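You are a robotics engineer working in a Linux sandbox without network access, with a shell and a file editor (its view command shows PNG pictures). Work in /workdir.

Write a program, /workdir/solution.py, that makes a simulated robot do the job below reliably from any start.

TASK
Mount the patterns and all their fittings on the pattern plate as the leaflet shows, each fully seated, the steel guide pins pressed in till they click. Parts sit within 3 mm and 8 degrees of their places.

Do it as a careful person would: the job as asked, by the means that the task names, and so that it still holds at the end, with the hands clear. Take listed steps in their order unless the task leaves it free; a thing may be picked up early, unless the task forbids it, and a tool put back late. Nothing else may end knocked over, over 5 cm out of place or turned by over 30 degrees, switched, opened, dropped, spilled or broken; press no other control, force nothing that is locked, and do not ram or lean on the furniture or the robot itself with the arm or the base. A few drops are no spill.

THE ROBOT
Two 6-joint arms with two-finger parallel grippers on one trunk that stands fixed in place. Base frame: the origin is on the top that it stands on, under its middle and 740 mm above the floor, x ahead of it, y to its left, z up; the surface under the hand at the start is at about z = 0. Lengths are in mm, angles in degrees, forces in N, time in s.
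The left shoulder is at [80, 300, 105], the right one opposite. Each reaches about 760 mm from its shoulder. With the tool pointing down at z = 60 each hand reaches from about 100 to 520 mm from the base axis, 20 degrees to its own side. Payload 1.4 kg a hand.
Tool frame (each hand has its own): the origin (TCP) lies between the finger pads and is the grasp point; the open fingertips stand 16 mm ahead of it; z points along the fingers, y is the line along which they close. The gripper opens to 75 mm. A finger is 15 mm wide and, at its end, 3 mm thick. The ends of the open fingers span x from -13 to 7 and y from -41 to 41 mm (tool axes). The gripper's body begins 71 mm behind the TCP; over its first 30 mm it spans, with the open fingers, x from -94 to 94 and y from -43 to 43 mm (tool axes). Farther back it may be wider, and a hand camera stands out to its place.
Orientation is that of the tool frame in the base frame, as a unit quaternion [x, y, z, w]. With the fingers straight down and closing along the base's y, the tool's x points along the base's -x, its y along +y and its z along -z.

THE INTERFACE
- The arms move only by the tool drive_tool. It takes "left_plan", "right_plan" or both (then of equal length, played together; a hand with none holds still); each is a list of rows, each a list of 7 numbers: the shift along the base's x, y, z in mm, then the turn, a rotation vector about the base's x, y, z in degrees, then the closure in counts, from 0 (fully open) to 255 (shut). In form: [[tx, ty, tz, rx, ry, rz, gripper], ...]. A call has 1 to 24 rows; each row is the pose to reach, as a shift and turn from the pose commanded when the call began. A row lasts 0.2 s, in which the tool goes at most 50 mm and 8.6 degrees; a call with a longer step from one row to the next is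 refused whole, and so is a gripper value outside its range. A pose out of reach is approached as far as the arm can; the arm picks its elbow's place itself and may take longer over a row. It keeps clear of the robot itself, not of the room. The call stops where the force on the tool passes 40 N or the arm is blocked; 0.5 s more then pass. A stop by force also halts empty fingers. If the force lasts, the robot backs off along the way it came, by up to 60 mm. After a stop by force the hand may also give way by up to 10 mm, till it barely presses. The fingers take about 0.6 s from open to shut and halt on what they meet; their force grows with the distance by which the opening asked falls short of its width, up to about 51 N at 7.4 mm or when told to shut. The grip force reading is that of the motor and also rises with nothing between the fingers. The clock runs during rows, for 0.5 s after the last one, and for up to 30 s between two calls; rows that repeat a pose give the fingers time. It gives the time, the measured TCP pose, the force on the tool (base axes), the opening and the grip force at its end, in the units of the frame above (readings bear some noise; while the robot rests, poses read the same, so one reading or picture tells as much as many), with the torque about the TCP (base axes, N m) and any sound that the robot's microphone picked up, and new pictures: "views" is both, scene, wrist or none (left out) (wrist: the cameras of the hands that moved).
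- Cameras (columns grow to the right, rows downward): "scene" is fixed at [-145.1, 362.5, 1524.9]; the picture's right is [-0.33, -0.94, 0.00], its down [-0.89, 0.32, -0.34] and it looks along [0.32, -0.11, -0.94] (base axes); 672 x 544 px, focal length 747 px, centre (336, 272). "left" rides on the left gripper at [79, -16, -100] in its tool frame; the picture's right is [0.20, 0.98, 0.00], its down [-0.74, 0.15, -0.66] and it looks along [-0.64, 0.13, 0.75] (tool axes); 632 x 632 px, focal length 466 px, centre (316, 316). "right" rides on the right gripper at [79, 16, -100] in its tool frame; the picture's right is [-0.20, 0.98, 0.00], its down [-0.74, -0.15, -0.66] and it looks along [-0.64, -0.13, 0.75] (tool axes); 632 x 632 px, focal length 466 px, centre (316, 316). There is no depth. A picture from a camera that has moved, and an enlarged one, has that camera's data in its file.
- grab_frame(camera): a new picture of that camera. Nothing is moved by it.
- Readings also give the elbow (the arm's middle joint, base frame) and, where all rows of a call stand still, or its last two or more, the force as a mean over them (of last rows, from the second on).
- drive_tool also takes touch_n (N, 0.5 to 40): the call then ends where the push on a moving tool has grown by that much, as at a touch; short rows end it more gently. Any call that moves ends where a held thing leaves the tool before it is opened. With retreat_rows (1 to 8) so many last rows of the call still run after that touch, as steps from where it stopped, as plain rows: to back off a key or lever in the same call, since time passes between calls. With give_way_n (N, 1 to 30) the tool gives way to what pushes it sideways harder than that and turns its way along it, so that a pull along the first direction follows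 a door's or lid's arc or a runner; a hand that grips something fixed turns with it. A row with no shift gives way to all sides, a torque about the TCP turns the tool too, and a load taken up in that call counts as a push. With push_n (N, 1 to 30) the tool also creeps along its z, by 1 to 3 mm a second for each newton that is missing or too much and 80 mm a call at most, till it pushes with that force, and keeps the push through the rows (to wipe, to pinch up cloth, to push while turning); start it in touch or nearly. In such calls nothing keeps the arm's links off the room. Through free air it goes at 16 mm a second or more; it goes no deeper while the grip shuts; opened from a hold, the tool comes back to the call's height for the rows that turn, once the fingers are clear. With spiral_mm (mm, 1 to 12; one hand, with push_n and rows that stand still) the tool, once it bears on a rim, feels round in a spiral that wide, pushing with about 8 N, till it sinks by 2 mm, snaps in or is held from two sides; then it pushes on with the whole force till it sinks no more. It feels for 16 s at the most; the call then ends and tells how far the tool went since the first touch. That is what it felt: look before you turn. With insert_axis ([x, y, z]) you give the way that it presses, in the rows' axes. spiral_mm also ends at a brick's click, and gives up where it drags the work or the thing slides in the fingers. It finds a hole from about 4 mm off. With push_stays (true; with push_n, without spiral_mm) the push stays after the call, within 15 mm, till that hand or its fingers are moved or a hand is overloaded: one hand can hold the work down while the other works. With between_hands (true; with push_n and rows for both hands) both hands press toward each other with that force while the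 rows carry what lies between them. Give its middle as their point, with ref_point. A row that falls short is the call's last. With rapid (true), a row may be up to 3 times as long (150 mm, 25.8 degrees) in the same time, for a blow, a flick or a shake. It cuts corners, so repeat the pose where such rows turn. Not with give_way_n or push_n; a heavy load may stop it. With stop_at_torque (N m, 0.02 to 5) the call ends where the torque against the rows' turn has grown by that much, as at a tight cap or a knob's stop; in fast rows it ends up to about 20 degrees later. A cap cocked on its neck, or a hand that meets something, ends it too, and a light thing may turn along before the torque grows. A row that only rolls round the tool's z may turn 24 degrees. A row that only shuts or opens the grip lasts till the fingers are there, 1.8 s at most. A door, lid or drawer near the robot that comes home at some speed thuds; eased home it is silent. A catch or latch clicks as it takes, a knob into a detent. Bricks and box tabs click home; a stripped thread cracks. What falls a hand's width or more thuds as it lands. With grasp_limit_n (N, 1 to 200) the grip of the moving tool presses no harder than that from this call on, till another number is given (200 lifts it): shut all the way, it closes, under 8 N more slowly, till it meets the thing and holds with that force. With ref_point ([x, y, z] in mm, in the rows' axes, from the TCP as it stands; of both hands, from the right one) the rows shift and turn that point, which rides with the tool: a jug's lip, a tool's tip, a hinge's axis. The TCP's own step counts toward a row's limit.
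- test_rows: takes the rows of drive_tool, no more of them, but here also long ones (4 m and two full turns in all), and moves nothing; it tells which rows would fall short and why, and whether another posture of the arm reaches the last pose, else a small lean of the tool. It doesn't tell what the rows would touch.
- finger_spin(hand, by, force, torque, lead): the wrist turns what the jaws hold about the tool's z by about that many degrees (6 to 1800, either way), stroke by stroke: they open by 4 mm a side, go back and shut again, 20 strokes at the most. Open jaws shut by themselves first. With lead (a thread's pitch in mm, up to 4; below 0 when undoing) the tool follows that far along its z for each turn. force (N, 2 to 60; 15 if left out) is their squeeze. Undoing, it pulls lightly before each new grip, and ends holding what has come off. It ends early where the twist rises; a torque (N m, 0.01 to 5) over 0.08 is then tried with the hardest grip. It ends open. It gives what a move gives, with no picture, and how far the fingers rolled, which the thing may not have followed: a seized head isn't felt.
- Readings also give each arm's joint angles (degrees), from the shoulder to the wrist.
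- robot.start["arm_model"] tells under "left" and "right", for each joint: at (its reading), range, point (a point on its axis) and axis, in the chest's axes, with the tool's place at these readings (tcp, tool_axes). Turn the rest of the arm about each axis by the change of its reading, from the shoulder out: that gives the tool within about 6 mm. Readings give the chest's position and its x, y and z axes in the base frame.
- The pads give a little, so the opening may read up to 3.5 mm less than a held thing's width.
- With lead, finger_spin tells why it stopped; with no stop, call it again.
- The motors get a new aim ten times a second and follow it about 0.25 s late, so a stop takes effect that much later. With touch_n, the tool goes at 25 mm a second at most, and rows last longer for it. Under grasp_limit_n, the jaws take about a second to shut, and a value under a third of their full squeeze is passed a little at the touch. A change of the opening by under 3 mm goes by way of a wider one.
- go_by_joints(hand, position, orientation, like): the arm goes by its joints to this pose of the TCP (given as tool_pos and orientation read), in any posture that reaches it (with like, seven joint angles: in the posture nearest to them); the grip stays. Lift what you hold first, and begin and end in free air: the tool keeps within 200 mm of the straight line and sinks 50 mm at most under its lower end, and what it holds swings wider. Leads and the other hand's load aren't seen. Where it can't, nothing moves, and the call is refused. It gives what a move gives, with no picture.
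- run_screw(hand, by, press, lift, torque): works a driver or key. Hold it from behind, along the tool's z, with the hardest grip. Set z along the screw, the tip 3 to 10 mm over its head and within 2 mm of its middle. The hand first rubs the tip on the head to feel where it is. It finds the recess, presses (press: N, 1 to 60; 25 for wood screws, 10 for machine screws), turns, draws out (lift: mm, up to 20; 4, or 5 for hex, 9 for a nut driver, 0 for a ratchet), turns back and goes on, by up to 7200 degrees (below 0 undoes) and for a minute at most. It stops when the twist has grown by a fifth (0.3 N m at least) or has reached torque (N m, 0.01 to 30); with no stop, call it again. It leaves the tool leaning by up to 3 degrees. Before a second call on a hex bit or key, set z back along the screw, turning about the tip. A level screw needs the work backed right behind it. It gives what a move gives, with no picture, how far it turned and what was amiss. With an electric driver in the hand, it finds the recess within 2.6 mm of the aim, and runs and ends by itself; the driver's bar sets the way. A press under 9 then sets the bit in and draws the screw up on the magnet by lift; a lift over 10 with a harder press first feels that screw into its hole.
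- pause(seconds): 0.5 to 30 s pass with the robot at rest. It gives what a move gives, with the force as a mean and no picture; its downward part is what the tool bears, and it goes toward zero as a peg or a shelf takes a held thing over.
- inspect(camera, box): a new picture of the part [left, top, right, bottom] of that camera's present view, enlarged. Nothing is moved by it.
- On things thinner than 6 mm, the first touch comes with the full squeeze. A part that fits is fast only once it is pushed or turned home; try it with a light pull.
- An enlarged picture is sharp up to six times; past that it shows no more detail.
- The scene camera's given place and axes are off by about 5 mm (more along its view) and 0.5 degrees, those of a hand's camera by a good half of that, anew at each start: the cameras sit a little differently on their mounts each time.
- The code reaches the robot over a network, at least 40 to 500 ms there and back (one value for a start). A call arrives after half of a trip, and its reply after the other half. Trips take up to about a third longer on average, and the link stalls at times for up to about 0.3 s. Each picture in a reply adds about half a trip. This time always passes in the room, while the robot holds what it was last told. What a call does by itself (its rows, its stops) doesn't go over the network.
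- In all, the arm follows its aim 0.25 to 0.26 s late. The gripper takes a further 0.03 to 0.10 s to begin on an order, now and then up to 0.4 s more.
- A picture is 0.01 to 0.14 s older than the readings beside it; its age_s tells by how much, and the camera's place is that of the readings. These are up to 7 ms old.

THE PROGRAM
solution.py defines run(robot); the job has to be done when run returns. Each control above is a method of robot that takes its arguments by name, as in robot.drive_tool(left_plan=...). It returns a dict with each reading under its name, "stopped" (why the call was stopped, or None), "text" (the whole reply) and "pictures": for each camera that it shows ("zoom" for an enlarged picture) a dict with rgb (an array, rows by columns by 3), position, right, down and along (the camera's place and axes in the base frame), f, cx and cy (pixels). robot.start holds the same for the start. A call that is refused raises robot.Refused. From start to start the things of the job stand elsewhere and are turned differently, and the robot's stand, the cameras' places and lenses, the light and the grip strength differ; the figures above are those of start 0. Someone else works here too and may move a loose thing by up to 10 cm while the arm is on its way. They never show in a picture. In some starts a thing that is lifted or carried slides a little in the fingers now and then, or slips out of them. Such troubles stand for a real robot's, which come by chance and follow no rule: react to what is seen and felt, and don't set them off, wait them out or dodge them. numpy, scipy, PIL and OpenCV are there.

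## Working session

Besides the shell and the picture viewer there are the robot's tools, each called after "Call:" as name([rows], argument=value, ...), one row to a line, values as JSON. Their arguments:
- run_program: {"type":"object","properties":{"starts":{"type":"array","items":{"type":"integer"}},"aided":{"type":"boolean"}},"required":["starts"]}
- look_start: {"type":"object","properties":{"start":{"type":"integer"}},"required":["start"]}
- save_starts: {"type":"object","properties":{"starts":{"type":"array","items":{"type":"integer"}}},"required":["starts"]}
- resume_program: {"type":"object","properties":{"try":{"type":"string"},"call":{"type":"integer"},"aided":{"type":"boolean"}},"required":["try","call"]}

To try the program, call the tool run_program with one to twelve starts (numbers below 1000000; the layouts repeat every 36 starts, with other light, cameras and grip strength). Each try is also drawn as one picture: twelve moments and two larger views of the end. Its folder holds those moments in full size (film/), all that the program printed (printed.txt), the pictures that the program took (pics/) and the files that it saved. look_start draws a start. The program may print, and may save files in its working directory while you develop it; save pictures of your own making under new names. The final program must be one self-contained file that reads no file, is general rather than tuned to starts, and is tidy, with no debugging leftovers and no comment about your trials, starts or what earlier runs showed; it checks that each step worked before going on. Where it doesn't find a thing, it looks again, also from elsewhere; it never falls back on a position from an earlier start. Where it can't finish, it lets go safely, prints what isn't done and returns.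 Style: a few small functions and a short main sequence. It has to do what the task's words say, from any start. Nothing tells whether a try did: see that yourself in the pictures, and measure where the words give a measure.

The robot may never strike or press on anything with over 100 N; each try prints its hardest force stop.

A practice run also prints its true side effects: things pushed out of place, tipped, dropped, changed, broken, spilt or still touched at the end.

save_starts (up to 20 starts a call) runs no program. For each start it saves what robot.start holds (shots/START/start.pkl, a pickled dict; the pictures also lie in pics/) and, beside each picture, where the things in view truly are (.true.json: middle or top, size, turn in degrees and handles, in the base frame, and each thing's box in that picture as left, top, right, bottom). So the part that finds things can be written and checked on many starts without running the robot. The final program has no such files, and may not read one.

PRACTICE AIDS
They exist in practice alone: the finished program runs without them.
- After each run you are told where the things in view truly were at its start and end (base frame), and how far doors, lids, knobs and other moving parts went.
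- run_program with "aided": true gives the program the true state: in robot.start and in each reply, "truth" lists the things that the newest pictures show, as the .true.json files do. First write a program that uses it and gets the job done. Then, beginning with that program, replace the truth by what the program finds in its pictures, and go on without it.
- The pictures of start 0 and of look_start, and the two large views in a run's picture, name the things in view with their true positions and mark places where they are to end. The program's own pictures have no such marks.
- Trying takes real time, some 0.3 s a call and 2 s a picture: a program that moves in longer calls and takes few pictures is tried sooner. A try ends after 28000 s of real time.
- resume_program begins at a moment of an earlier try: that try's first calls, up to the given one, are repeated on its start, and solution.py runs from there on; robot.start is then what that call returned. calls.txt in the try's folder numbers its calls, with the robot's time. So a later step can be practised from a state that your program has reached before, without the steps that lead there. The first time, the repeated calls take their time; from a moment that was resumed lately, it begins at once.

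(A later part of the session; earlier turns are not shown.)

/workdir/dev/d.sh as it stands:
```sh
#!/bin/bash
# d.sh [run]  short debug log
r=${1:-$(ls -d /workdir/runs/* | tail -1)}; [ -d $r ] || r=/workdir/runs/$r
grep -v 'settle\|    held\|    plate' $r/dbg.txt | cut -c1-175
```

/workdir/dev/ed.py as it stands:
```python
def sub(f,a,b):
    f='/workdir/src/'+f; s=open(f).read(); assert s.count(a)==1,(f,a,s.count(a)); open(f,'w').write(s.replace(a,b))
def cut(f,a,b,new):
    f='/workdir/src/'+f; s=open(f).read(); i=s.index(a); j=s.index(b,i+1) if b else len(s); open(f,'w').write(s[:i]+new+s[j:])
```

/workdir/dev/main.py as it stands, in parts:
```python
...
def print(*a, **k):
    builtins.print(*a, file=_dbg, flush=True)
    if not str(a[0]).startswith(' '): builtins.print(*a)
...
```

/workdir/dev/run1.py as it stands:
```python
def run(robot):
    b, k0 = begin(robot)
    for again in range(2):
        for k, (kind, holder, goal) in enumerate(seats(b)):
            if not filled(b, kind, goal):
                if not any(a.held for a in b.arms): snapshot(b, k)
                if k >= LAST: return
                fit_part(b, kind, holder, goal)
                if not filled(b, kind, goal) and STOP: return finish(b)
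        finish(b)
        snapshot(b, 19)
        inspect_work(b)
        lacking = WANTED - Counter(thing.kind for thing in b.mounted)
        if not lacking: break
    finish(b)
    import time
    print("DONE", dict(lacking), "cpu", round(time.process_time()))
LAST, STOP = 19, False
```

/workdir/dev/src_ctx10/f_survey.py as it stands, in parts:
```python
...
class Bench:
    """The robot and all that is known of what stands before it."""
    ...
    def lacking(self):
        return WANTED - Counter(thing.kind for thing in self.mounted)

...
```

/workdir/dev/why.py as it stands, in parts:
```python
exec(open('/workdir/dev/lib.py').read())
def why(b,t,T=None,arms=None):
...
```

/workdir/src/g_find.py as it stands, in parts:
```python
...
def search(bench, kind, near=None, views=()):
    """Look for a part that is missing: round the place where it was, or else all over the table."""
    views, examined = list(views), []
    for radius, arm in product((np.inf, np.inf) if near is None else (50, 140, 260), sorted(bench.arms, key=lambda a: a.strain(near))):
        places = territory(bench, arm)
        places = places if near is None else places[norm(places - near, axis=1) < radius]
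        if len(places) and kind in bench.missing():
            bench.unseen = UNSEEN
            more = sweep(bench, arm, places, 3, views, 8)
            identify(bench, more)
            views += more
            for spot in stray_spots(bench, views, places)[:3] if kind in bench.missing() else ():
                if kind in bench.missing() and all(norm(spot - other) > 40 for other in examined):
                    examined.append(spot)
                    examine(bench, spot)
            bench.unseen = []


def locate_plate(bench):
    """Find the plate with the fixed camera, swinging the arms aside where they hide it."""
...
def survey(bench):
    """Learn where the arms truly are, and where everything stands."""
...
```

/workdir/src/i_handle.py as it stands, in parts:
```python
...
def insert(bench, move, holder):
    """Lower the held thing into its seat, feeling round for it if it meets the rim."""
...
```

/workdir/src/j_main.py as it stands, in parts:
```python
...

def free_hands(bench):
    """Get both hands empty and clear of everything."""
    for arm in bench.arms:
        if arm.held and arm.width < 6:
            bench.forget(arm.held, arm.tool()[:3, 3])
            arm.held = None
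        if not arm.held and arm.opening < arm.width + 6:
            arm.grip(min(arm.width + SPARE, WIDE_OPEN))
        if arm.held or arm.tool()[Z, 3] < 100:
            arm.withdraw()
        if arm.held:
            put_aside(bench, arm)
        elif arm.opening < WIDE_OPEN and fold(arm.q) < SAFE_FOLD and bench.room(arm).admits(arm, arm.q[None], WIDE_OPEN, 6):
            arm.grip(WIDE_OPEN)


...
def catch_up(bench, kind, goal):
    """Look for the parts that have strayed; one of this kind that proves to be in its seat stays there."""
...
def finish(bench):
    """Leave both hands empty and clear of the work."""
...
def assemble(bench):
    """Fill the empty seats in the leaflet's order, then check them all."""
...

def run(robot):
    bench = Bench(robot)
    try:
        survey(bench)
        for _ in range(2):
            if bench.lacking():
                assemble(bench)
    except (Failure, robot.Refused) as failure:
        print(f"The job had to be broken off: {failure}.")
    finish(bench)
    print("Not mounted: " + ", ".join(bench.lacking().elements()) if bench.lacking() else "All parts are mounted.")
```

```bash
cd /workdir && cat > /tmp/e.py <<'E'
import sys; sys.path.insert(0,'/workdir/dev')
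from ed import *
cut('j_main.py','def run(robot)',None,'''def run(robot):
    bench = Bench(robot)
    for _ in range(3):
        try:
            if not bench.mounted:
                survey(bench)
            if bench.lacking():
                assemble(bench)
        except Exception as error:  # whatever it was, the work goes on from what is known, and the hands end clear
            print(f"The work was interrupted: {error}.")
    finish(bench)
    print("Not mounted: " + ", ".join(bench.lacking().elements()) if bench.lacking() else "All parts are mounted.")
''')
sub('j_main.py','''        try:
            free_hands(bench)
            catch_up(bench, kind, goal)''','''        try:
            bench.unseen = []
            free_hands(bench)
            catch_up(bench, kind, goal)''')
E
python3 /tmp/e.py; grep -n "unseen" src/*.py; ./build.sh dev/run1.py
```

```text
src/f_survey.py:42:        self.plate, self.things, self.mounted, self.sightings, self.unseen = None, [], [], [], UNSEEN
src/f_survey.py:88:        return Room(MAST + FEET + SOLES + self.walls() + self.leaflet.solids + self.unseen + standing, idle)
src/g_find.py:240:            bench.unseen = UNSEEN
src/g_find.py:248:            bench.unseen = []
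src/g_find.py:281:    bench.unseen = []
src/j_main.py:109:            bench.unseen = []
2161 solution.py
```

Call:
run_program(starts=[13,27,30,31,32,33,34,35])

```text
start 13: the program ran to its end; ended at 1740 s after 889 calls; force stops 0; side effects: none; picture: runs/044_start13/film.png
truly, at the start (base frame, mm): flange pattern middle [196.0, 578.0, 17.0], turned 1.0 degrees; wheel pattern middle [292.0, 486.0, 16.0], turned 180.0 degrees; bearing pattern middle [324.0, 629.0, 25.0], turned -52.0 degrees; lever pattern middle [470.0, 498.0, 16.0], turned -106.0 degrees; sprue base middle [584.0, 25.0, 13.0], turned -140.0 degrees; runner bar middle [619.0, 681.0, 12.0], turned -165.0 degrees; runner bar middle [445.0, 675.0, 12.0], turned -84.0 degrees; gate block middle [194.0, 116.0, 9.0], turned -119.0 degrees; gate block middle [214.0, -142.0, 9.0], turned -175.0 degrees; gate block middle [494.0, 106.0, 9.0], turned -133.0 degrees; gate block middle [134.0, -252.0, 9.0], turned 53.0 degrees; core print middle [233.0, -50.0, 16.0], turned 83.0 degrees; core print middle [457.0, -260.0, 16.0], turned -44.0 degrees; core print middle [586.0, -228.0, 16.0], turned 30.0 degrees; riser pin middle [577.0, -99.0, 31.0], turned -141.0 degrees; riser pin middle [408.0, -267.0, 31.0], turned -173.0 degrees
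truly, at the end (base frame, mm): flange pattern middle [412.0, 297.0, 31.0], turned -90.0 degrees; wheel pattern middle [414.0, 142.0, 30.0], turned -49.0 degrees; bearing pattern middle [295.0, 298.0, 39.0], turned 90.0 degrees; lever pattern middle [291.0, 119.0, 30.0], turned -90.0 degrees; sprue base middle [349.0, 220.0, 27.0], turned -108.0 degrees; runner bar middle [349.0, 314.0, 26.0], turned 90.0 degrees; runner bar middle [350.0, 126.0, 26.0], turned -90.0 degrees; gate block middle [327.0, 298.0, 23.0], turned -91.0 degrees; gate block middle [327.0, 142.0, 23.0], turned -90.0 degrees; gate block middle [372.0, 297.0, 23.0], turned -90.0 degrees; gate block middle [372.0, 141.0, 23.0], turned 90.0 degrees; core print middle [413.0, 298.0, 53.0], turned 145.0 degrees; core print middle [414.0, 142.0, 50.0], turned 1.0 degrees; core print middle [291.0, 142.0, 50.0], turned 85.0 degrees; riser pin middle [350.0, 72.0, 57.0], turned -122.0 degrees; riser pin middle [349.0, 367.0, 57.0], turned -130.0 degrees
survey 100 36 Counter() []
DONE {} cpu 108

start 27: the program ran to its end; ended at 2200 s after 1154 calls; force stops 0; side effects: none; picture: runs/044_start27/film.png
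truly, at the start (base frame, mm): flange pattern middle [268.0, 647.0, 17.0], turned -99.0 degrees; wheel pattern middle [400.0, 820.0, 16.0], turned 49.0 degrees; bearing pattern middle [525.0, 512.0, 25.0], turned 85.0 degrees; lever pattern middle [364.0, 605.0, 16.0], turned 104.0 degrees; sprue base middle [491.0, -239.0, 13.0], turned 171.0 degrees; runner bar middle [145.0, 505.0, 12.0], turned -119.0 degrees; runner bar middle [519.0, 660.0, 12.0], turned -28.0 degrees; gate block middle [205.0, 159.0, 9.0], turned -110.0 degrees; gate block middle [537.0, -58.0, 9.0], turned 70.0 degrees; gate block middle [295.0, 70.0, 9.0], turned -101.0 degrees; gate block middle [607.0, -7.0, 9.0], turned -98.0 degrees; core print middle [556.0, 234.0, 16.0], turned 107.0 degrees; core print middle [91.0, -18.0, 16.0], turned -2.0 degrees; core print middle [133.0, 159.0, 16.0], turned -3.0 degrees; riser pin middle [501.0, 85.0, 31.0], turned 101.0 degrees; riser pin middle [346.0, 79.0, 31.0], turned 38.0 degrees
truly, at the end (base frame, mm): flange pattern middle [412.0, 397.0, 31.0], turned -89.0 degrees; wheel pattern middle [414.0, 242.0, 30.0], turned -23.0 degrees; bearing pattern middle [295.0, 398.0, 39.0], turned 90.0 degrees; lever pattern middle [292.0, 220.0, 30.0], turned -89.0 degrees; sprue base middle [349.0, 320.0, 27.0], turned -57.0 degrees; runner bar middle [349.0, 226.0, 26.0], turned -90.0 degrees; runner bar middle [349.0, 414.0, 26.0], turned 90.0 degrees; gate block middle [327.0, 398.0, 23.0], turned -90.0 degrees; gate block middle [327.0, 242.0, 23.0], turned -90.0 degrees; gate block middle [372.0, 397.0, 23.0], turned -90.0 degrees; gate block middle [372.0, 242.0, 23.0], turned -89.0 degrees; core print middle [412.0, 397.0, 53.0],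 turned 122.0 degrees; core print middle [291.0, 243.0, 50.0], turned 59.0 degrees; core print middle [413.0, 242.0, 50.0], turned 143.0 degrees; riser pin middle [349.0, 468.0, 57.0], turned 142.0 degrees; riser pin middle [349.0, 172.0, 57.0], turned -111.0 degrees
survey 134 47 Counter() []
FAILURE 271 runner bar it does not sit in its seat
FAILURE 461 bearing pattern the hand can't reach there
FAILURE 537 lever pattern it slipped out of the fingers
FAILURE 760 gate block the hand can't reach there
DONE {} cpu 144

start 30: the program ran to its end; ended at 2242 s after 1055 calls; force stops 0; side effects: none; picture: runs/044_start30/film.png
truly, at the start (base frame, mm): flange pattern middle [132.0, 431.0, 17.0], turned 177.0 degrees; bearing pattern middle [344.0, 577.0, 25.0], turned 74.0 degrees; lever pattern middle [505.0, 529.0, 16.0], turned -94.0 degrees; sprue base middle [124.0, 137.0, 13.0], turned 74.0 degrees; runner bar middle [303.0, 677.0, 12.0], turned -168.0 degrees; gate block middle [605.0, 137.0, 9.0], turned -167.0 degrees; gate block middle [611.0, 89.0, 9.0], turned 143.0 degrees; gate block middle [495.0, 140.0, 9.0], turned -111.0 degrees; core print middle [103.0, 56.0, 16.0], turned -77.0 degrees; core print middle [344.0, 68.0, 16.0], turned -7.0 degrees; riser pin middle [233.0, -163.0, 31.0], turned 7.0 degrees; riser pin middle [501.0, 264.0, 31.0], turned 87.0 degrees; sprue pin middle [152.0, -94.0, 41.0], turned 22.0 degrees; guide pin middle [439.0, 90.0, 32.0], turned 37.0 degrees; guide pin middle [627.0, 23.0, 32.0], turned 70.0 degrees; pattern plate middle [350.0, 320.0, 17.0], turned -90.0 degrees
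truly, at the end (base frame, mm): flange pattern middle [412.0, 397.0, 31.0], turned -90.0 degrees; wheel pattern middle [414.0, 242.0, 30.0], turned -24.0 degrees; bearing pattern middle [295.0, 397.0, 39.0], turned 90.0 degrees; lever pattern middle [291.0, 219.0, 30.0], turned -90.0 degrees; sprue base middle [350.0, 320.0, 27.0], turned -9.0 degrees; runner bar middle [350.0, 225.0, 26.0], turned -89.0 degrees; runner bar middle [349.0, 414.0, 26.0], turned 90.0 degrees; gate block middle [372.0, 397.0, 23.0], turned -90.0 degrees; gate block middle [372.0, 242.0, 23.0], turned 91.0 degrees; gate block middle [327.0, 242.0, 23.0], turned 90.0 degrees; gate block middle [327.0, 397.0, 23.0], turned -90.0 degrees; core print middle [292.0, 242.0, 50.0], turned 0.0 degrees; core print middle [413.0, 242.0, 50.0], turned 21.0 degrees; core print middle [412.0, 397.0, 53.0], turned -112.0 degrees; riser pin middle [349.0, 467.0, 57.0], turned 112.0 degrees; riser pin middle [350.0, 171.0, 57.0], turned 14.0 degrees
survey 121 42 Counter() []
FAILURE 245 sprue base it is not where it was
FAILURE 595 gate block it is not where it was
DONE {} cpu 137

start 31: the program ran to its end; ended at 6016 s after 2946 calls; force stops 0; side effects: none; picture: runs/044_start31/film.png
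truly, at the start (base frame, mm): flange pattern middle [432.0, 521.0, 17.0], turned -35.0 degrees; wheel pattern middle [184.0, 315.0, 16.0], turned 43.0 degrees; bearing pattern middle [283.0, 698.0, 25.0], turned 165.0 degrees; lever pattern middle [610.0, 540.0, 16.0], turned -63.0 degrees; sprue base middle [615.0, -47.0, 13.0], turned -141.0 degrees; runner bar middle [281.0, 550.0, 12.0], turned 177.0 degrees; runner bar middle [440.0, 705.0, 12.0], turned 137.0 degrees; gate block middle [292.0, -249.0, 9.0], turned -60.0 degrees; gate block middle [587.0, -151.0, 9.0], turned -6.0 degrees; gate block middle [97.0, 132.0, 9.0], turned -6.0 degrees; gate block middle [122.0, -253.0, 9.0], turned 173.0 degrees; core print middle [516.0, 79.0, 16.0], turned 169.0 degrees; core print middle [203.0, -214.0, 16.0], turned 50.0 degrees; core print middle [204.0, 178.0, 16.0], turned 117.0 degrees; riser pin middle [92.0, 58.0, 31.0], turned -175.0 degrees; riser pin middle [90.0, -58.0, 31.0], turned 56.0 degrees
truly, at the end (base frame, mm): flange pattern middle [413.0, 298.0, 31.0], turned -90.0 degrees; wheel pattern middle [415.0, 142.0, 30.0], turned -79.0 degrees; bearing pattern middle [296.0, 298.0, 39.0], turned -90.0 degrees; lever pattern middle [291.0, 120.0, 30.0], turned -90.0 degrees; sprue base middle [350.0, 220.0, 27.0], turned -110.0 degrees; runner bar middle [350.0, 126.0, 26.0], turned -90.0 degrees; runner bar middle [350.0, 315.0, 26.0], turned 90.0 degrees; gate block middle [327.0, 143.0, 23.0], turned 90.0 degrees; gate block middle [373.0, 298.0, 23.0], turned 90.0 degrees; gate block middle [328.0, 298.0, 23.0], turned 90.0 degrees; gate block middle [372.0, 142.0, 23.0], turned 90.0 degrees; core print middle [415.0, 142.0, 50.0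], turned -174.0 degrees; core print middle [291.0, 142.0, 50.0], turned 93.0 degrees; core print middle [413.0, 298.0, 53.0], turned -125.0 degrees; riser pin middle [349.0, 73.0, 57.0], turned 66.0 degrees; riser pin middle [350.0, 368.0, 57.0], turned -48.0 degrees
survey 142 44 Counter() [('guide pin', 0.69), ('guide pin', 0.58)]
FAILURE 336 wheel pattern it is not where it was
FAILURE 662 gate block no hand can take it
FAILURE 698 gate block no hand can take it
FAILURE 732 gate block no hand can take it
FAILURE 769 gate block no hand can take it
FAILURE 806 gate block no hand can take it
A gate block could not be mounted: no hand can take it.
FAILURE 1366 guide pin it does not go into its seat
FAILURE 1506 guide pin it does not go into its seat
FAILURE 1629 guide pin it does not go into its seat
FAILURE 1766 guide pin it does not go into its seat
FAILURE 1929 guide pin it does not go into its seat
A guide pin could not be mounted: it does not go into its seat.
FAILURE 1987 gate block no hand can take it
FAILURE 2063 gate block no hand can take it
FAILURE 2123 gate block no hand can take it
FAILURE 2344 guide pin it does not go into its seat
FAILURE 2480 guide pin it does not go into its seat
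FAILURE 2632 guide pin it does not go into its seat
FAILURE 2764 guide pin it does not go into its seat
FAILURE 2918 guide pin it does not go into its seat
A guide pin could not be mounted: it does not go into its seat.
DONE {'guide pin': 1} cpu 250

start 32: the program ran to its end; ended at 1869 s after 858 calls; force stops 0; side effects: none; picture: runs/044_start32/film.png
truly, at the start (base frame, mm): flange pattern middle [485.0, 450.0, 17.0], turned -70.0 degrees; bearing pattern middle [517.0, 178.0, 25.0], turned -59.0 degrees; lever pattern middle [605.0, 411.0, 16.0], turned 16.0 degrees; sprue base middle [535.0, -215.0, 13.0], turned 2.0 degrees; runner bar middle [301.0, 467.0, 12.0], turned 5.0 degrees; runner bar middle [281.0, 706.0, 12.0], turned -103.0 degrees; gate block middle [182.0, 191.0, 9.0], turned 11.0 degrees; gate block middle [216.0, -146.0, 9.0], turned -1.0 degrees; gate block middle [525.0, 3.0, 9.0], turned 9.0 degrees; gate block middle [463.0, -320.0, 9.0], turned -108.0 degrees; core print middle [409.0, -383.0, 16.0], turned 46.0 degrees; core print middle [133.0, -36.0, 16.0], turned 91.0 degrees; core print middle [335.0, -75.0, 16.0], turned -43.0 degrees; riser pin middle [164.0, 96.0, 31.0], turned 12.0 degrees; riser pin middle [261.0, -86.0, 31.0], turned 65.0 degrees; sprue pin middle [259.0, -376.0, 41.0], turned 77.0 degrees
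truly, at the end (base frame, mm): flange pattern middle [412.0, 248.0, 31.0], turned -90.0 degrees; wheel pattern middle [414.0, 92.0, 30.0], turned 20.0 degrees; bearing pattern middle [295.0, 249.0, 39.0], turned -90.0 degrees; lever pattern middle [291.0, 69.0, 30.0], turned -89.0 degrees; sprue base middle [350.0, 169.0, 27.0], turned 77.0 degrees; runner bar middle [349.0, 76.0, 26.0], turned -90.0 degrees; runner bar middle [350.0, 265.0, 26.0], turned 90.0 degrees; gate block middle [327.0, 249.0, 23.0], turned 90.0 degrees; gate block middle [327.0, 92.0, 23.0], turned 90.0 degrees; gate block middle [372.0, 248.0, 23.0], turned 90.0 degrees; gate block middle [372.0, 92.0, 23.0], turned -90.0 degrees; core print middle [291.0, 91.0, 50.0], turned 63.0 degrees; core print middle [413.0, 92.0, 50.0], turned 155.0 degrees; core print middle [412.0, 248.0, 53.0], turned 25.0 degrees; riser pin middle [350.0, 318.0, 57.0], turned 86.0 degrees; riser pin middle [349.0, 22.0, 57.0], turned 77.0 degrees
survey 133 40 Counter() []
DONE {} cpu 107

start 33: the program ran to its end; ended at 1807 s after 956 calls; force stops 0; side effects: none; picture: runs/044_start33/film.png
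truly, at the start (base frame, mm): flange pattern middle [290.0, 719.0, 17.0], turned 99.0 degrees; wheel pattern middle [143.0, 404.0, 16.0], turned 70.0 degrees; bearing pattern middle [411.0, 480.0, 25.0], turned 131.0 degrees; lever pattern middle [564.0, 557.0, 16.0], turned -163.0 degrees; sprue base middle [438.0, -31.0, 13.0], turned 178.0 degrees; runner bar middle [153.0, 510.0, 12.0], turned -156.0 degrees; runner bar middle [410.0, 646.0, 12.0], turned -35.0 degrees; gate block middle [185.0, 113.0, 9.0], turned -96.0 degrees; gate block middle [342.0, 0.0, 9.0], turned -65.0 degrees; gate block middle [451.0, -265.0, 9.0], turned 56.0 degrees; gate block middle [521.0, 28.0, 9.0], turned -176.0 degrees; core print middle [338.0, -54.0, 16.0], turned -16.0 degrees; core print middle [253.0, -57.0, 16.0], turned -72.0 degrees; core print middle [138.0, 45.0, 16.0], turned 138.0 degrees; riser pin middle [661.0, -17.0, 31.0], turned -131.0 degrees; riser pin middle [328.0, -272.0, 31.0], turned -70.0 degrees
truly, at the end (base frame, mm): flange pattern middle [412.0, 298.0, 31.0], turned 91.0 degrees; wheel pattern middle [414.0, 142.0, 30.0], turned 71.0 degrees; bearing pattern middle [295.0, 297.0, 39.0], turned -90.0 degrees; lever pattern middle [291.0, 119.0, 30.0], turned -89.0 degrees; sprue base middle [350.0, 220.0, 27.0], turned 144.0 degrees; runner bar middle [350.0, 127.0, 26.0], turned -90.0 degrees; runner bar middle [349.0, 314.0, 26.0], turned 90.0 degrees; gate block middle [326.0, 297.0, 23.0], turned -90.0 degrees; gate block middle [372.0, 297.0, 23.0], turned -90.0 degrees; gate block middle [372.0, 141.0, 23.0], turned -90.0 degrees; gate block middle [327.0, 142.0, 23.0], turned -90.0 degrees; core print middle [412.0, 298.0, 53.0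], turned 33.0 degrees; core print middle [414.0, 142.0, 50.0], turned -38.0 degrees; core print middle [291.0, 142.0, 50.0], turned -115.0 degrees; riser pin middle [349.0, 73.0, 57.0], turned -117.0 degrees; riser pin middle [349.0, 368.0, 57.0], turned -12.0 degrees
survey 97 42 Counter() []
FAILURE 181 runner bar it does not sit in its seat
FAILURE 523 gate block the hand can't reach there
FAILURE 882 guide pin the hand can't reach there
DONE {} cpu 119

start 34: the program ran to its end; ended at 2113 s after 967 calls; force stops 0; side effects: none; picture: runs/044_start34/film.png
truly, at the start (base frame, mm): flange pattern middle [126.0, 478.0, 17.0], turned 125.0 degrees; wheel pattern middle [339.0, 656.0, 16.0], turned 104.0 degrees; bearing pattern middle [317.0, 465.0, 25.0], turned 29.0 degrees; lever pattern middle [419.0, 473.0, 16.0], turned -85.0 degrees; sprue base middle [529.0, -28.0, 13.0], turned 134.0 degrees; runner bar middle [557.0, 730.0, 12.0], turned 163.0 degrees; runner bar middle [531.0, 642.0, 12.0], turned -4.0 degrees; gate block middle [107.0, -134.0, 9.0], turned -174.0 degrees; gate block middle [636.0, -134.0, 9.0], turned 96.0 degrees; gate block middle [250.0, -6.0, 9.0], turned -61.0 degrees; gate block middle [556.0, -122.0, 9.0], turned 75.0 degrees; core print middle [506.0, 135.0, 16.0], turned -28.0 degrees; core print middle [444.0, -44.0, 16.0], turned -29.0 degrees; core print middle [386.0, -52.0, 16.0], turned -120.0 degrees; riser pin middle [196.0, -115.0, 31.0], turned -159.0 degrees; riser pin middle [518.0, 241.0, 31.0], turned -102.0 degrees
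truly, at the end (base frame, mm): flange pattern middle [413.0, 298.0, 31.0], turned -90.0 degrees; wheel pattern middle [414.0, 142.0, 30.0], turned 28.0 degrees; bearing pattern middle [295.0, 298.0, 39.0], turned -90.0 degrees; lever pattern middle [291.0, 119.0, 30.0], turned -89.0 degrees; sprue base middle [350.0, 220.0, 27.0], turned 90.0 degrees; runner bar middle [349.0, 314.0, 26.0], turned 90.0 degrees; runner bar middle [349.0, 126.0, 26.0], turned -90.0 degrees; gate block middle [327.0, 143.0, 23.0], turned -90.0 degrees; gate block middle [372.0, 142.0, 23.0], turned 89.0 degrees; gate block middle [327.0, 298.0, 23.0], turned 90.0 degrees; gate block middle [373.0, 299.0, 23.0], turned -90.0 degrees; core print middle [413.0, 298.0, 53.0], turned -168.0 degrees; core print middle [413.0, 142.0, 50.0], turned -7.0 degrees; core print middle [291.0, 141.0, 50.0], turned 87.0 degrees; riser pin middle [349.0, 367.0, 57.0], turned -70.0 degrees; riser pin middle [349.0, 72.0, 57.0], turned -78.0 degrees
survey 100 37 Counter() []
FAILURE 494 gate block the hand can't reach there
FAILURE 508 gate block the hand can't reach there
FAILURE 561 gate block it is not where it was
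FAILURE 823 guide pin it is out of reach
DONE {} cpu 129

start 35: the program ran to its end; ended at 1720 s after 1076 calls; force stops 0; side effects: none; picture: runs/044_start35/film.png
truly, at the start (base frame, mm): flange pattern middle [161.0, 487.0, 17.0], turned 45.0 degrees; wheel pattern middle [403.0, 558.0, 16.0], turned -17.0 degrees; bearing pattern middle [321.0, 700.0, 25.0], turned 157.0 degrees; lever pattern middle [528.0, 373.0, 16.0], turned 81.0 degrees; sprue base middle [266.0, -35.0, 13.0], turned 86.0 degrees; runner bar middle [209.0, 600.0, 12.0], turned -16.0 degrees; runner bar middle [651.0, 597.0, 12.0], turned -112.0 degrees; gate block middle [438.0, -6.0, 9.0], turned 10.0 degrees; gate block middle [534.0, 266.0, 9.0], turned -167.0 degrees; gate block middle [181.0, 299.0, 9.0], turned 125.0 degrees; gate block middle [146.0, 88.0, 9.0], turned 80.0 degrees; core print middle [107.0, -157.0, 16.0], turned -27.0 degrees; core print middle [550.0, -204.0, 16.0], turned 40.0 degrees; core print middle [540.0, 182.0, 16.0], turned -176.0 degrees; riser pin middle [127.0, -220.0, 31.0], turned 39.0 degrees; riser pin middle [504.0, -8.0, 31.0], turned -47.0 degrees
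truly, at the end (base frame, mm): flange pattern middle [412.0, 298.0, 31.0], turned -90.0 degrees; wheel pattern middle [414.0, 142.0, 30.0], turned 119.0 degrees; bearing pattern middle [295.0, 299.0, 39.0], turned 90.0 degrees; lever pattern middle [292.0, 119.0, 30.0], turned -89.0 degrees; sprue base middle [350.0, 220.0, 27.0], turned 120.0 degrees; runner bar middle [349.0, 126.0, 26.0], turned -90.0 degrees; runner bar middle [350.0, 314.0, 26.0], turned 90.0 degrees; gate block middle [327.0, 142.0, 23.0], turned 91.0 degrees; gate block middle [372.0, 297.0, 23.0], turned 89.0 degrees; gate block middle [327.0, 298.0, 23.0], turned 90.0 degrees; gate block middle [372.0, 142.0, 23.0], turned 90.0 degrees; core print middle [291.0, 141.0, 50.0], turned -22.0 degrees; core print middle [414.0, 142.0, 50.0], turned 59.0 degrees; core print middle [412.0, 298.0, 53.0], turned -161.0 degrees; riser pin middle [350.0, 368.0, 57.0], turned 146.0 degrees; riser pin middle [350.0, 72.0, 57.0], turned -29.0 degrees
survey 100 44 Counter() []
FAILURE 253 flange pattern it is not where it was
FAILURE 646 core print the hand can't reach there
FAILURE 674 core print the hand can't reach there
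FAILURE 887 riser pin the hand can't reach there
FAILURE 919 riser pin the hand can't reach there
DONE {} cpu 120
```

```bash
cd /workdir && dev/d.sh 044_start31 | grep -v 'examine\|  rub\|  slide\|  low ' | awk '/A gate block could/{f=1} f' | sed -n 1,110p | cut -c1-160
```

```text
A gate block could not be mounted: no hand can take it.
    spots []
    new gate block [ 110.6 -251.5    9. ] 0.88 1.0
  core print [192. 182.  16.] up 1.0 left c0.2 w22.0 tilt 0 pad [ 0.  0. 19.] final True [397. 305.] call 833 q [-39.  -8. 133.  51.   2. -15.]
    take [ 0.6 -0.2 -4.2  0.1 -0.   0.4] 0.93 [ 0.  -0.1  0.   0.   0.  -2.3]
    grip 21.0 22.0 [ 0.3 -0.7  0.8 -0.4 -0.1  0.2] [0.7, 0.4, -0.2]
    holder [ 0.8  0.3 -0.1  0.   0.   0.3] 0.98 63
    holder [ 0.2 -0.1  0.1 -0.  -0.  -0.4] 0.9 57
   peck 864 11 (0, 0) 11 [ 2.2 -1.2  7.  -0.5 -0.9 -0.1] [0.5, 0.0, 2.0]
    holder [ 0.5  0.   0.1 -0.  -0.1 -0.5] 0.98 59
     pressed [-1.8  0.7 -1.7  0.4  0.4 -0.1]
   peck 876 11 (1.2, 0) 11 [-1.8  0.7 -1.7  0.4  0.4 -0.1] [-0.5, -1.4, 0.2]
   check 882 core print [ 0.3 -0.9 -1.2 -0.3  0.1 -0.1] 0.2 46 4
  core print [504.  87.  16.] up 1.0 left c0.9 w22.0 tilt 20 pad [ 0.  0. 21.] final True [401. 149.] call 884 q [-26.  42.  67.  47.   3.   0.]
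    take [-0.1  0.1  0.5  0.1 -0.  -0.2] 1.0 [ 1.6 -1.6  0.   0.   0.  -1.8]
    grip 21.5 22.0 [-1.5 -0.8 -3.5  0.1  0.5  0.1] [-0.4, -0.2, 0.1]
    holder [ 0.1 -0.   0.   0.  -0.1 -0. ] 0.99 70
    holder [-0.5 -0.1 -0.   0.  -0.1 -0. ] 0.98 53
     pressed [ 1.7 -0.6  2.1  0.1 -0.2  0. ]
   peck 916 11 (0, 0) 11 [ 1.7 -0.6  2.1  0.1 -0.2  0. ] [1.0, 0.4, 2.8]
   check 922 core print [ 0.9 -0.5 -0.6  0.  -0.2  0. ] 0.3 44 9
  core print [ 195. -214.   16.] up 1.0 left c2.0 w22.0 tilt 30 pad [ 0.  0. 22.] final True [278. 147.] call 940 q [-75.  41.  71.  34.   2.  -4.]
    take [-0.1  0.2  2.2  0.  -0.   0.4] 0.99 [-0.7  1.8  0.   0.   0.   2.3]
    grip 20.8 22.0 [-0.2 -0.5  1.  -0.1 -0.   0.1] [-1.1, 1.7, -0.1]
    holder [ 0.   0.  -0.   0.   0.  -0.1] 0.99 105
    holder [ 0.  -0.  -0.1  0.   0.  -0.2] 1.0 99
     pressed [ 0.8 -0.4 -0.1 -0.1 -0.3  0. ]
   peck 962 11 (0, 0) 11 [ 0.8 -0.4 -0.1 -0.1 -0.3  0. ] [2.5, -3.2, 0.5]
   check 968 core print [ 0.6 -0.3 -0.5  0.1 -0.5 -0. ] 0.2 51 4
  sprue pin [340. -20.  41.] up 1.0 left c0.3 w24.0 tilt 10 pad [ 0.  0. 45.] final True [335. 226.] call 971 q [-47.  36.  71.  69.  -8. -92.]
    take [-0.1 -0.1  1.7 -0.  -0.2 -0.3] 1.0 [-2.3  0.1  0.   0.   0.  -0.5]
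    grip 22.8 24.0 [ 0.3  1.  -0.4  0.   0.1  0.1] [0.0, 0.8, -0.4]
    holder [ 0.2 -0.1 -0.   0.  -0.   0. ] 1.0 13
    holder [ 0.3  0.1  0.   0.  -0.   0. ] 1.0 15
     pressed [ 0.  -0.7 -0.7 -0.2 -0.3 -0.1]
   peck 992 11 (0, 0) 11 [ 0.  -0.7 -0.7 -0.2 -0.3 -0.1] [3.5, 0.1, 1.1]
   check 998 sprue pin [ 0.9  1.3 -1.1  0.1 -0.2 -0. ] 0.7 65 3
  riser pin [79. 60. 31.] up 1.0 left c0.3 w28.0 tilt -10 pad [ 0.  0. 35.] final True [337.  78.] call 1006 q [-73.   8. 115.  60.   9. -46.]
    take [-0.2  0.1  0.8  0.1  0.  -0.1] 1.0 [-1.   1.1  0.   0.   0.  -0.6]
    grip 26.9 28.0 [-0.4 -0.4  0.7 -0.2 -0.1 -0. ] [-0.3, -0.1, 0.3]
    holder [ 0.1 -0.6  0.  -0.  -0.  -0.5] 0.96 80
    holder [ 0.1 -0.4  0.  -0.   0.  -0.5] 0.99 80
     pressed [-0.2 -1.2  1.4 -0.5 -0.3 -0. ]
   peck 1029 11 (0, 0) 11 [-0.2 -1.2  1.4 -0.5 -0.3 -0. ] [0.3, 0.5, 1.9]
   check 1035 riser pin [-0.2 -0.3 -0.8  0.7 -0.3  0.1] 0.4 49 3
  riser pin [ 78. -55.  31.] up 1.0 left c0.0 w28.0 tilt 0 pad [ 0.  0. 34.] final True [334. 374.] call 1042 q [-80.  19.  99.  58.   2. -96.]
    take [-0.1 -0.   0.6 -0.  -0.1 -0. ] 1.0 [-0.   0.5  0.   0.   0.   1.4]
    grip 27.0 28.0 [ 0.2 -0.5  1.3 -0.1 -0.   0.2] [1.4, -2.9, -0.7]
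    holder [-0.2 -0.1  0.  -0.  -0.  -0.2] 0.97 29
    holder [ 0.   0.  -0.   0.   0.  -0.3] 0.96 24
     pressed [ 0.2 -1.4  0.  -0.3 -0.4 -0.3]
   peck 1065 11 (0, 0) 11 [ 0.2 -1.4  0.  -0.3 -0.4 -0.3] [-0.3, 0.1, 1.9]
   check 1071 riser pin [-0.5 -0.3 -0.  -0.  -0.2  0.1] 0.1 52 2
  guide pin [ 194. -142.   32.] up 1.0 left c0.3 w16.0 tilt 0 pad [ 0.  0. 33.] final True [420.  64.] call 1082 q [ -68.   43.   61.   71.    2. -100.]
    take [-0.1 -0.1  1.1  0.1 -0.2  0.1] 0.96 [ 0.3  0.4  0.   0.   0.  -4.2]
    grip 15.0 16.0 [-0.4 -0.2 -0.9 -0.1 -0.  -0. ] [2.3, -4.5, 2.4]
    holder [ 0.3  0.   0.  -0.  -0.  -0. ] 1.0 50
    holder [ 0.4  0.1  0.   0.   0.  -0. ] 1.0 42
     pressed [-0.1 -1.6  4.3 -0.6 -0.2  0.1]
   press 6 [-0.7 -1.7  2.4 -0.5  0.  -0.1] [1.8, -0.8, 5.4] None
   press 9 [-0.6 -1.7  1.  -0.7  0.1 -0. ] [-0.5, 0.2, 7.9] None
   press 12 [-1.4 -1.5  0.1 -1.1  0.3 -0.2] [0.1, 0.4, 9.3] None
   press 15 [-2.  -2.3 -4.4 -0.6  0.4 -0.2] [-0.9, 0.1, 10.8] snap
   peck 1115 12 (0, 0) 12 [ 0.4 -1.1 -1.  -0.2 -0.1 -0.1] [3.9, -3.7, 0.2]
   check 1121 guide pin [-0.7 -0.3 -1.1  0.8 -0.2  0. ] 0.3 42 11
  guide pin [ 198. -156.    8.] up 0.0 left c43.0 w16.0 tilt 0 pad [ 0.  0. 34.] final False [258. 497.] call 1133 q [-78.  48.  59.  69.   2.  96.]
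    take [-0.9 -0.2 -0.9  0.  -0.   0.3] 0.66 [-3.7 -1.1  0.  -0.   0.   1.3]
    grip 15.1 16.0 [ 0.4 -0.1  1.4 -0.3  0.1  0. ] [-0.6, -1.1, 0.2]
   slid? 1145 [-3.4  1.7  3.2 -0.1 -1.5 -0.2] 38 13 39 9
   slid? 1148 [-0.4  1.2 -0.3 -0.1 -0.9  1.1] 37 13 39 10
      down 0 [ 1.2  0.4 -0.4  0.1  0.1  0.2] [0.8, -0.3, -0.8]
      down -4 [ 1.  -0.3 -2.8  0.2 -0.1  0.1] [-0.1, 1.5, -1.2]
      down -8 [ 1.8  1.  -3.4  0.5 -0.7  0.4] [0.3, -0.8, 3.5]
  guide pin [237. 472.   8.] up 0.0 left c40.0 w16.0 tilt 0 pad [ 0.  0. 43.] final False [288. 450.] call 1169 q [ 44.   6. 122.  48.  -0.  -8.]
    take [-0.2 -0.3  0.1 -0.   0.  -0.1] 0.71 [ 1.4 -1.6  0.   0.  -0.   0.8]
    grip 14.6 16.0 [ 0.2  0.2  1.  -0.  -0.1  0.3] [0.1, 0.5, -0.7]
   slid? 1181 [ 2.1  0.2 -2.1  0.   1.   0.6] 34 11 33 12
      down 0 [-0.7 -0.3  2.3 -0.2 -0.   0. ] [-0.2, 0.1, 2.1]
      down -4 [-1.1  0.3  2.   0.5  0.2  0.2] [1.4, 0.0, 4.2]
  guide pin [267. 474.   8.] up 0.0 left c16.4 w16.0 tilt -60 pad [-4.  0. 36.] final True [251. 388.] call 1203 q [ 51.   7. 121.  54.  29.  98.]
    take [-1.5  2.6  0.9 -0.1 -0.  -1.5] 0.68 [-0.  -2.4  0.  -0.  -0.  -3.1]
    grip 14.5 16.0 [-0.2 -0.4  0.2 -0.1 -0.1  0.1] [0.0, 0.9, 0.4]
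    holder [ 0.  0.  0.  0.  0. -0.] 0.0 0
    holder [-0.  0. -0. -0. -0. -0.] 0.0 0
     pressed [ 0.1 -2.3  6.6 -1.3  0.5  0. ]
   press 6 [-0.6 -1.7  5.5 -0.9  0.5 -0.1] [-0.9, 0.1, 5.5] None
   press 9 [-0.4 -1.6  4.5 -0.6  0.4 -0.2] [-1.5, -1.9, 9.7] None
   press 12 [-0.4 -1.4  4.2 -0.5  0.2 -0. ] [0.6, 0.2, 10.3] None
   press 15 [-0.3 -1.4  3.6 -0.5  0.2 -0.1] [-1.4, 0.5, 15.4] None
   press 18 [-0.7 -1.3  3.3 -0.1 -0.2  0.2] [-0.5, -0.3, 17.1] None
   press 22 [-0.1 -1.3  2.9 -0.3  0.1  0. ] [-0.5, 0.0, 21.6] None
   press 26 [-0.3 -1.1  2.3  0.3 -0.1 -0.1] [-1.0, -2.7, 25.9] None
   peck 1243 13 (0, 0) 13 [ 0.2 -1.5  6.7 -1.6  0.6  0.2] [-1.3, 0.5, 3.3]
    holder [ 0.3 -0.3  0.   0.   0.   0. ] 0.0 0
     pressed [-0.7 -2.5  6.9 -1.4  0.4  0.4]
   press 6 [-1.  -2.1  5.7 -1.5  0.5  0.2] [-0.6, -1.2, 6.5] None
   press 9 [-0.6 -2.3  4.8 -1.5  0.6  0. ] [-1.6, 2.4, 8.8] None
   press 12 [-0.9 -2.1  4.5 -1.   0.4  0.1] [-1.0, 0.2, 11.0] None
   press 15 [-0.8 -1.3  4.1 -0.9  0.4 -0.2] [0.3, -2.1, 13.0] None
   press 18 [-0.9 -1.5  3.6 -1.1  0.1  0. ] [-0.9, -0.5, 18.0] None
   press 22 [-1.  -1.1  3.2 -0.8  0.2 -0. ] [0.8, 0.3, 20.7] None
   press 26 [-0.7 -1.1  2.6 -0.3  0.2 -0.4] [-0.8, -1.1, 25.1] None
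   peck 1259 13 (1.2, 0) 13 [-0.4 -2.6  6.6 -1.5  0.6  0.1] [-0.6, 0.2, 3.8]
   slid? 1262 [ 7.4  0.2  8.  -0.1  1.1 -0.1] 24 14 42 20
    holder [ 0.3 -0.   0.   0.   0.  -0. ] 0.0 0
     pressed [-0.8 -0.9  6.  -1.4  0.4  0.5]
   press 6 [-1.7 -1.3  4.9 -1.3  0.3  0.2] [-1.3, 0.2, 6.5] None
   press 9 [-1.  -0.8  3.8 -0.7  0.3  0.1] [-1.6, 1.7, 8.7] None
   press 12 [-0.8 -0.7  3.4 -0.8  0.5  0. ] [-2.6, 2.3, 11.7] None
   press 15 [-1.1 -0.6  3.1 -0.6  0.2  0.1] [-2.0, -0.1, 15.2] None
```

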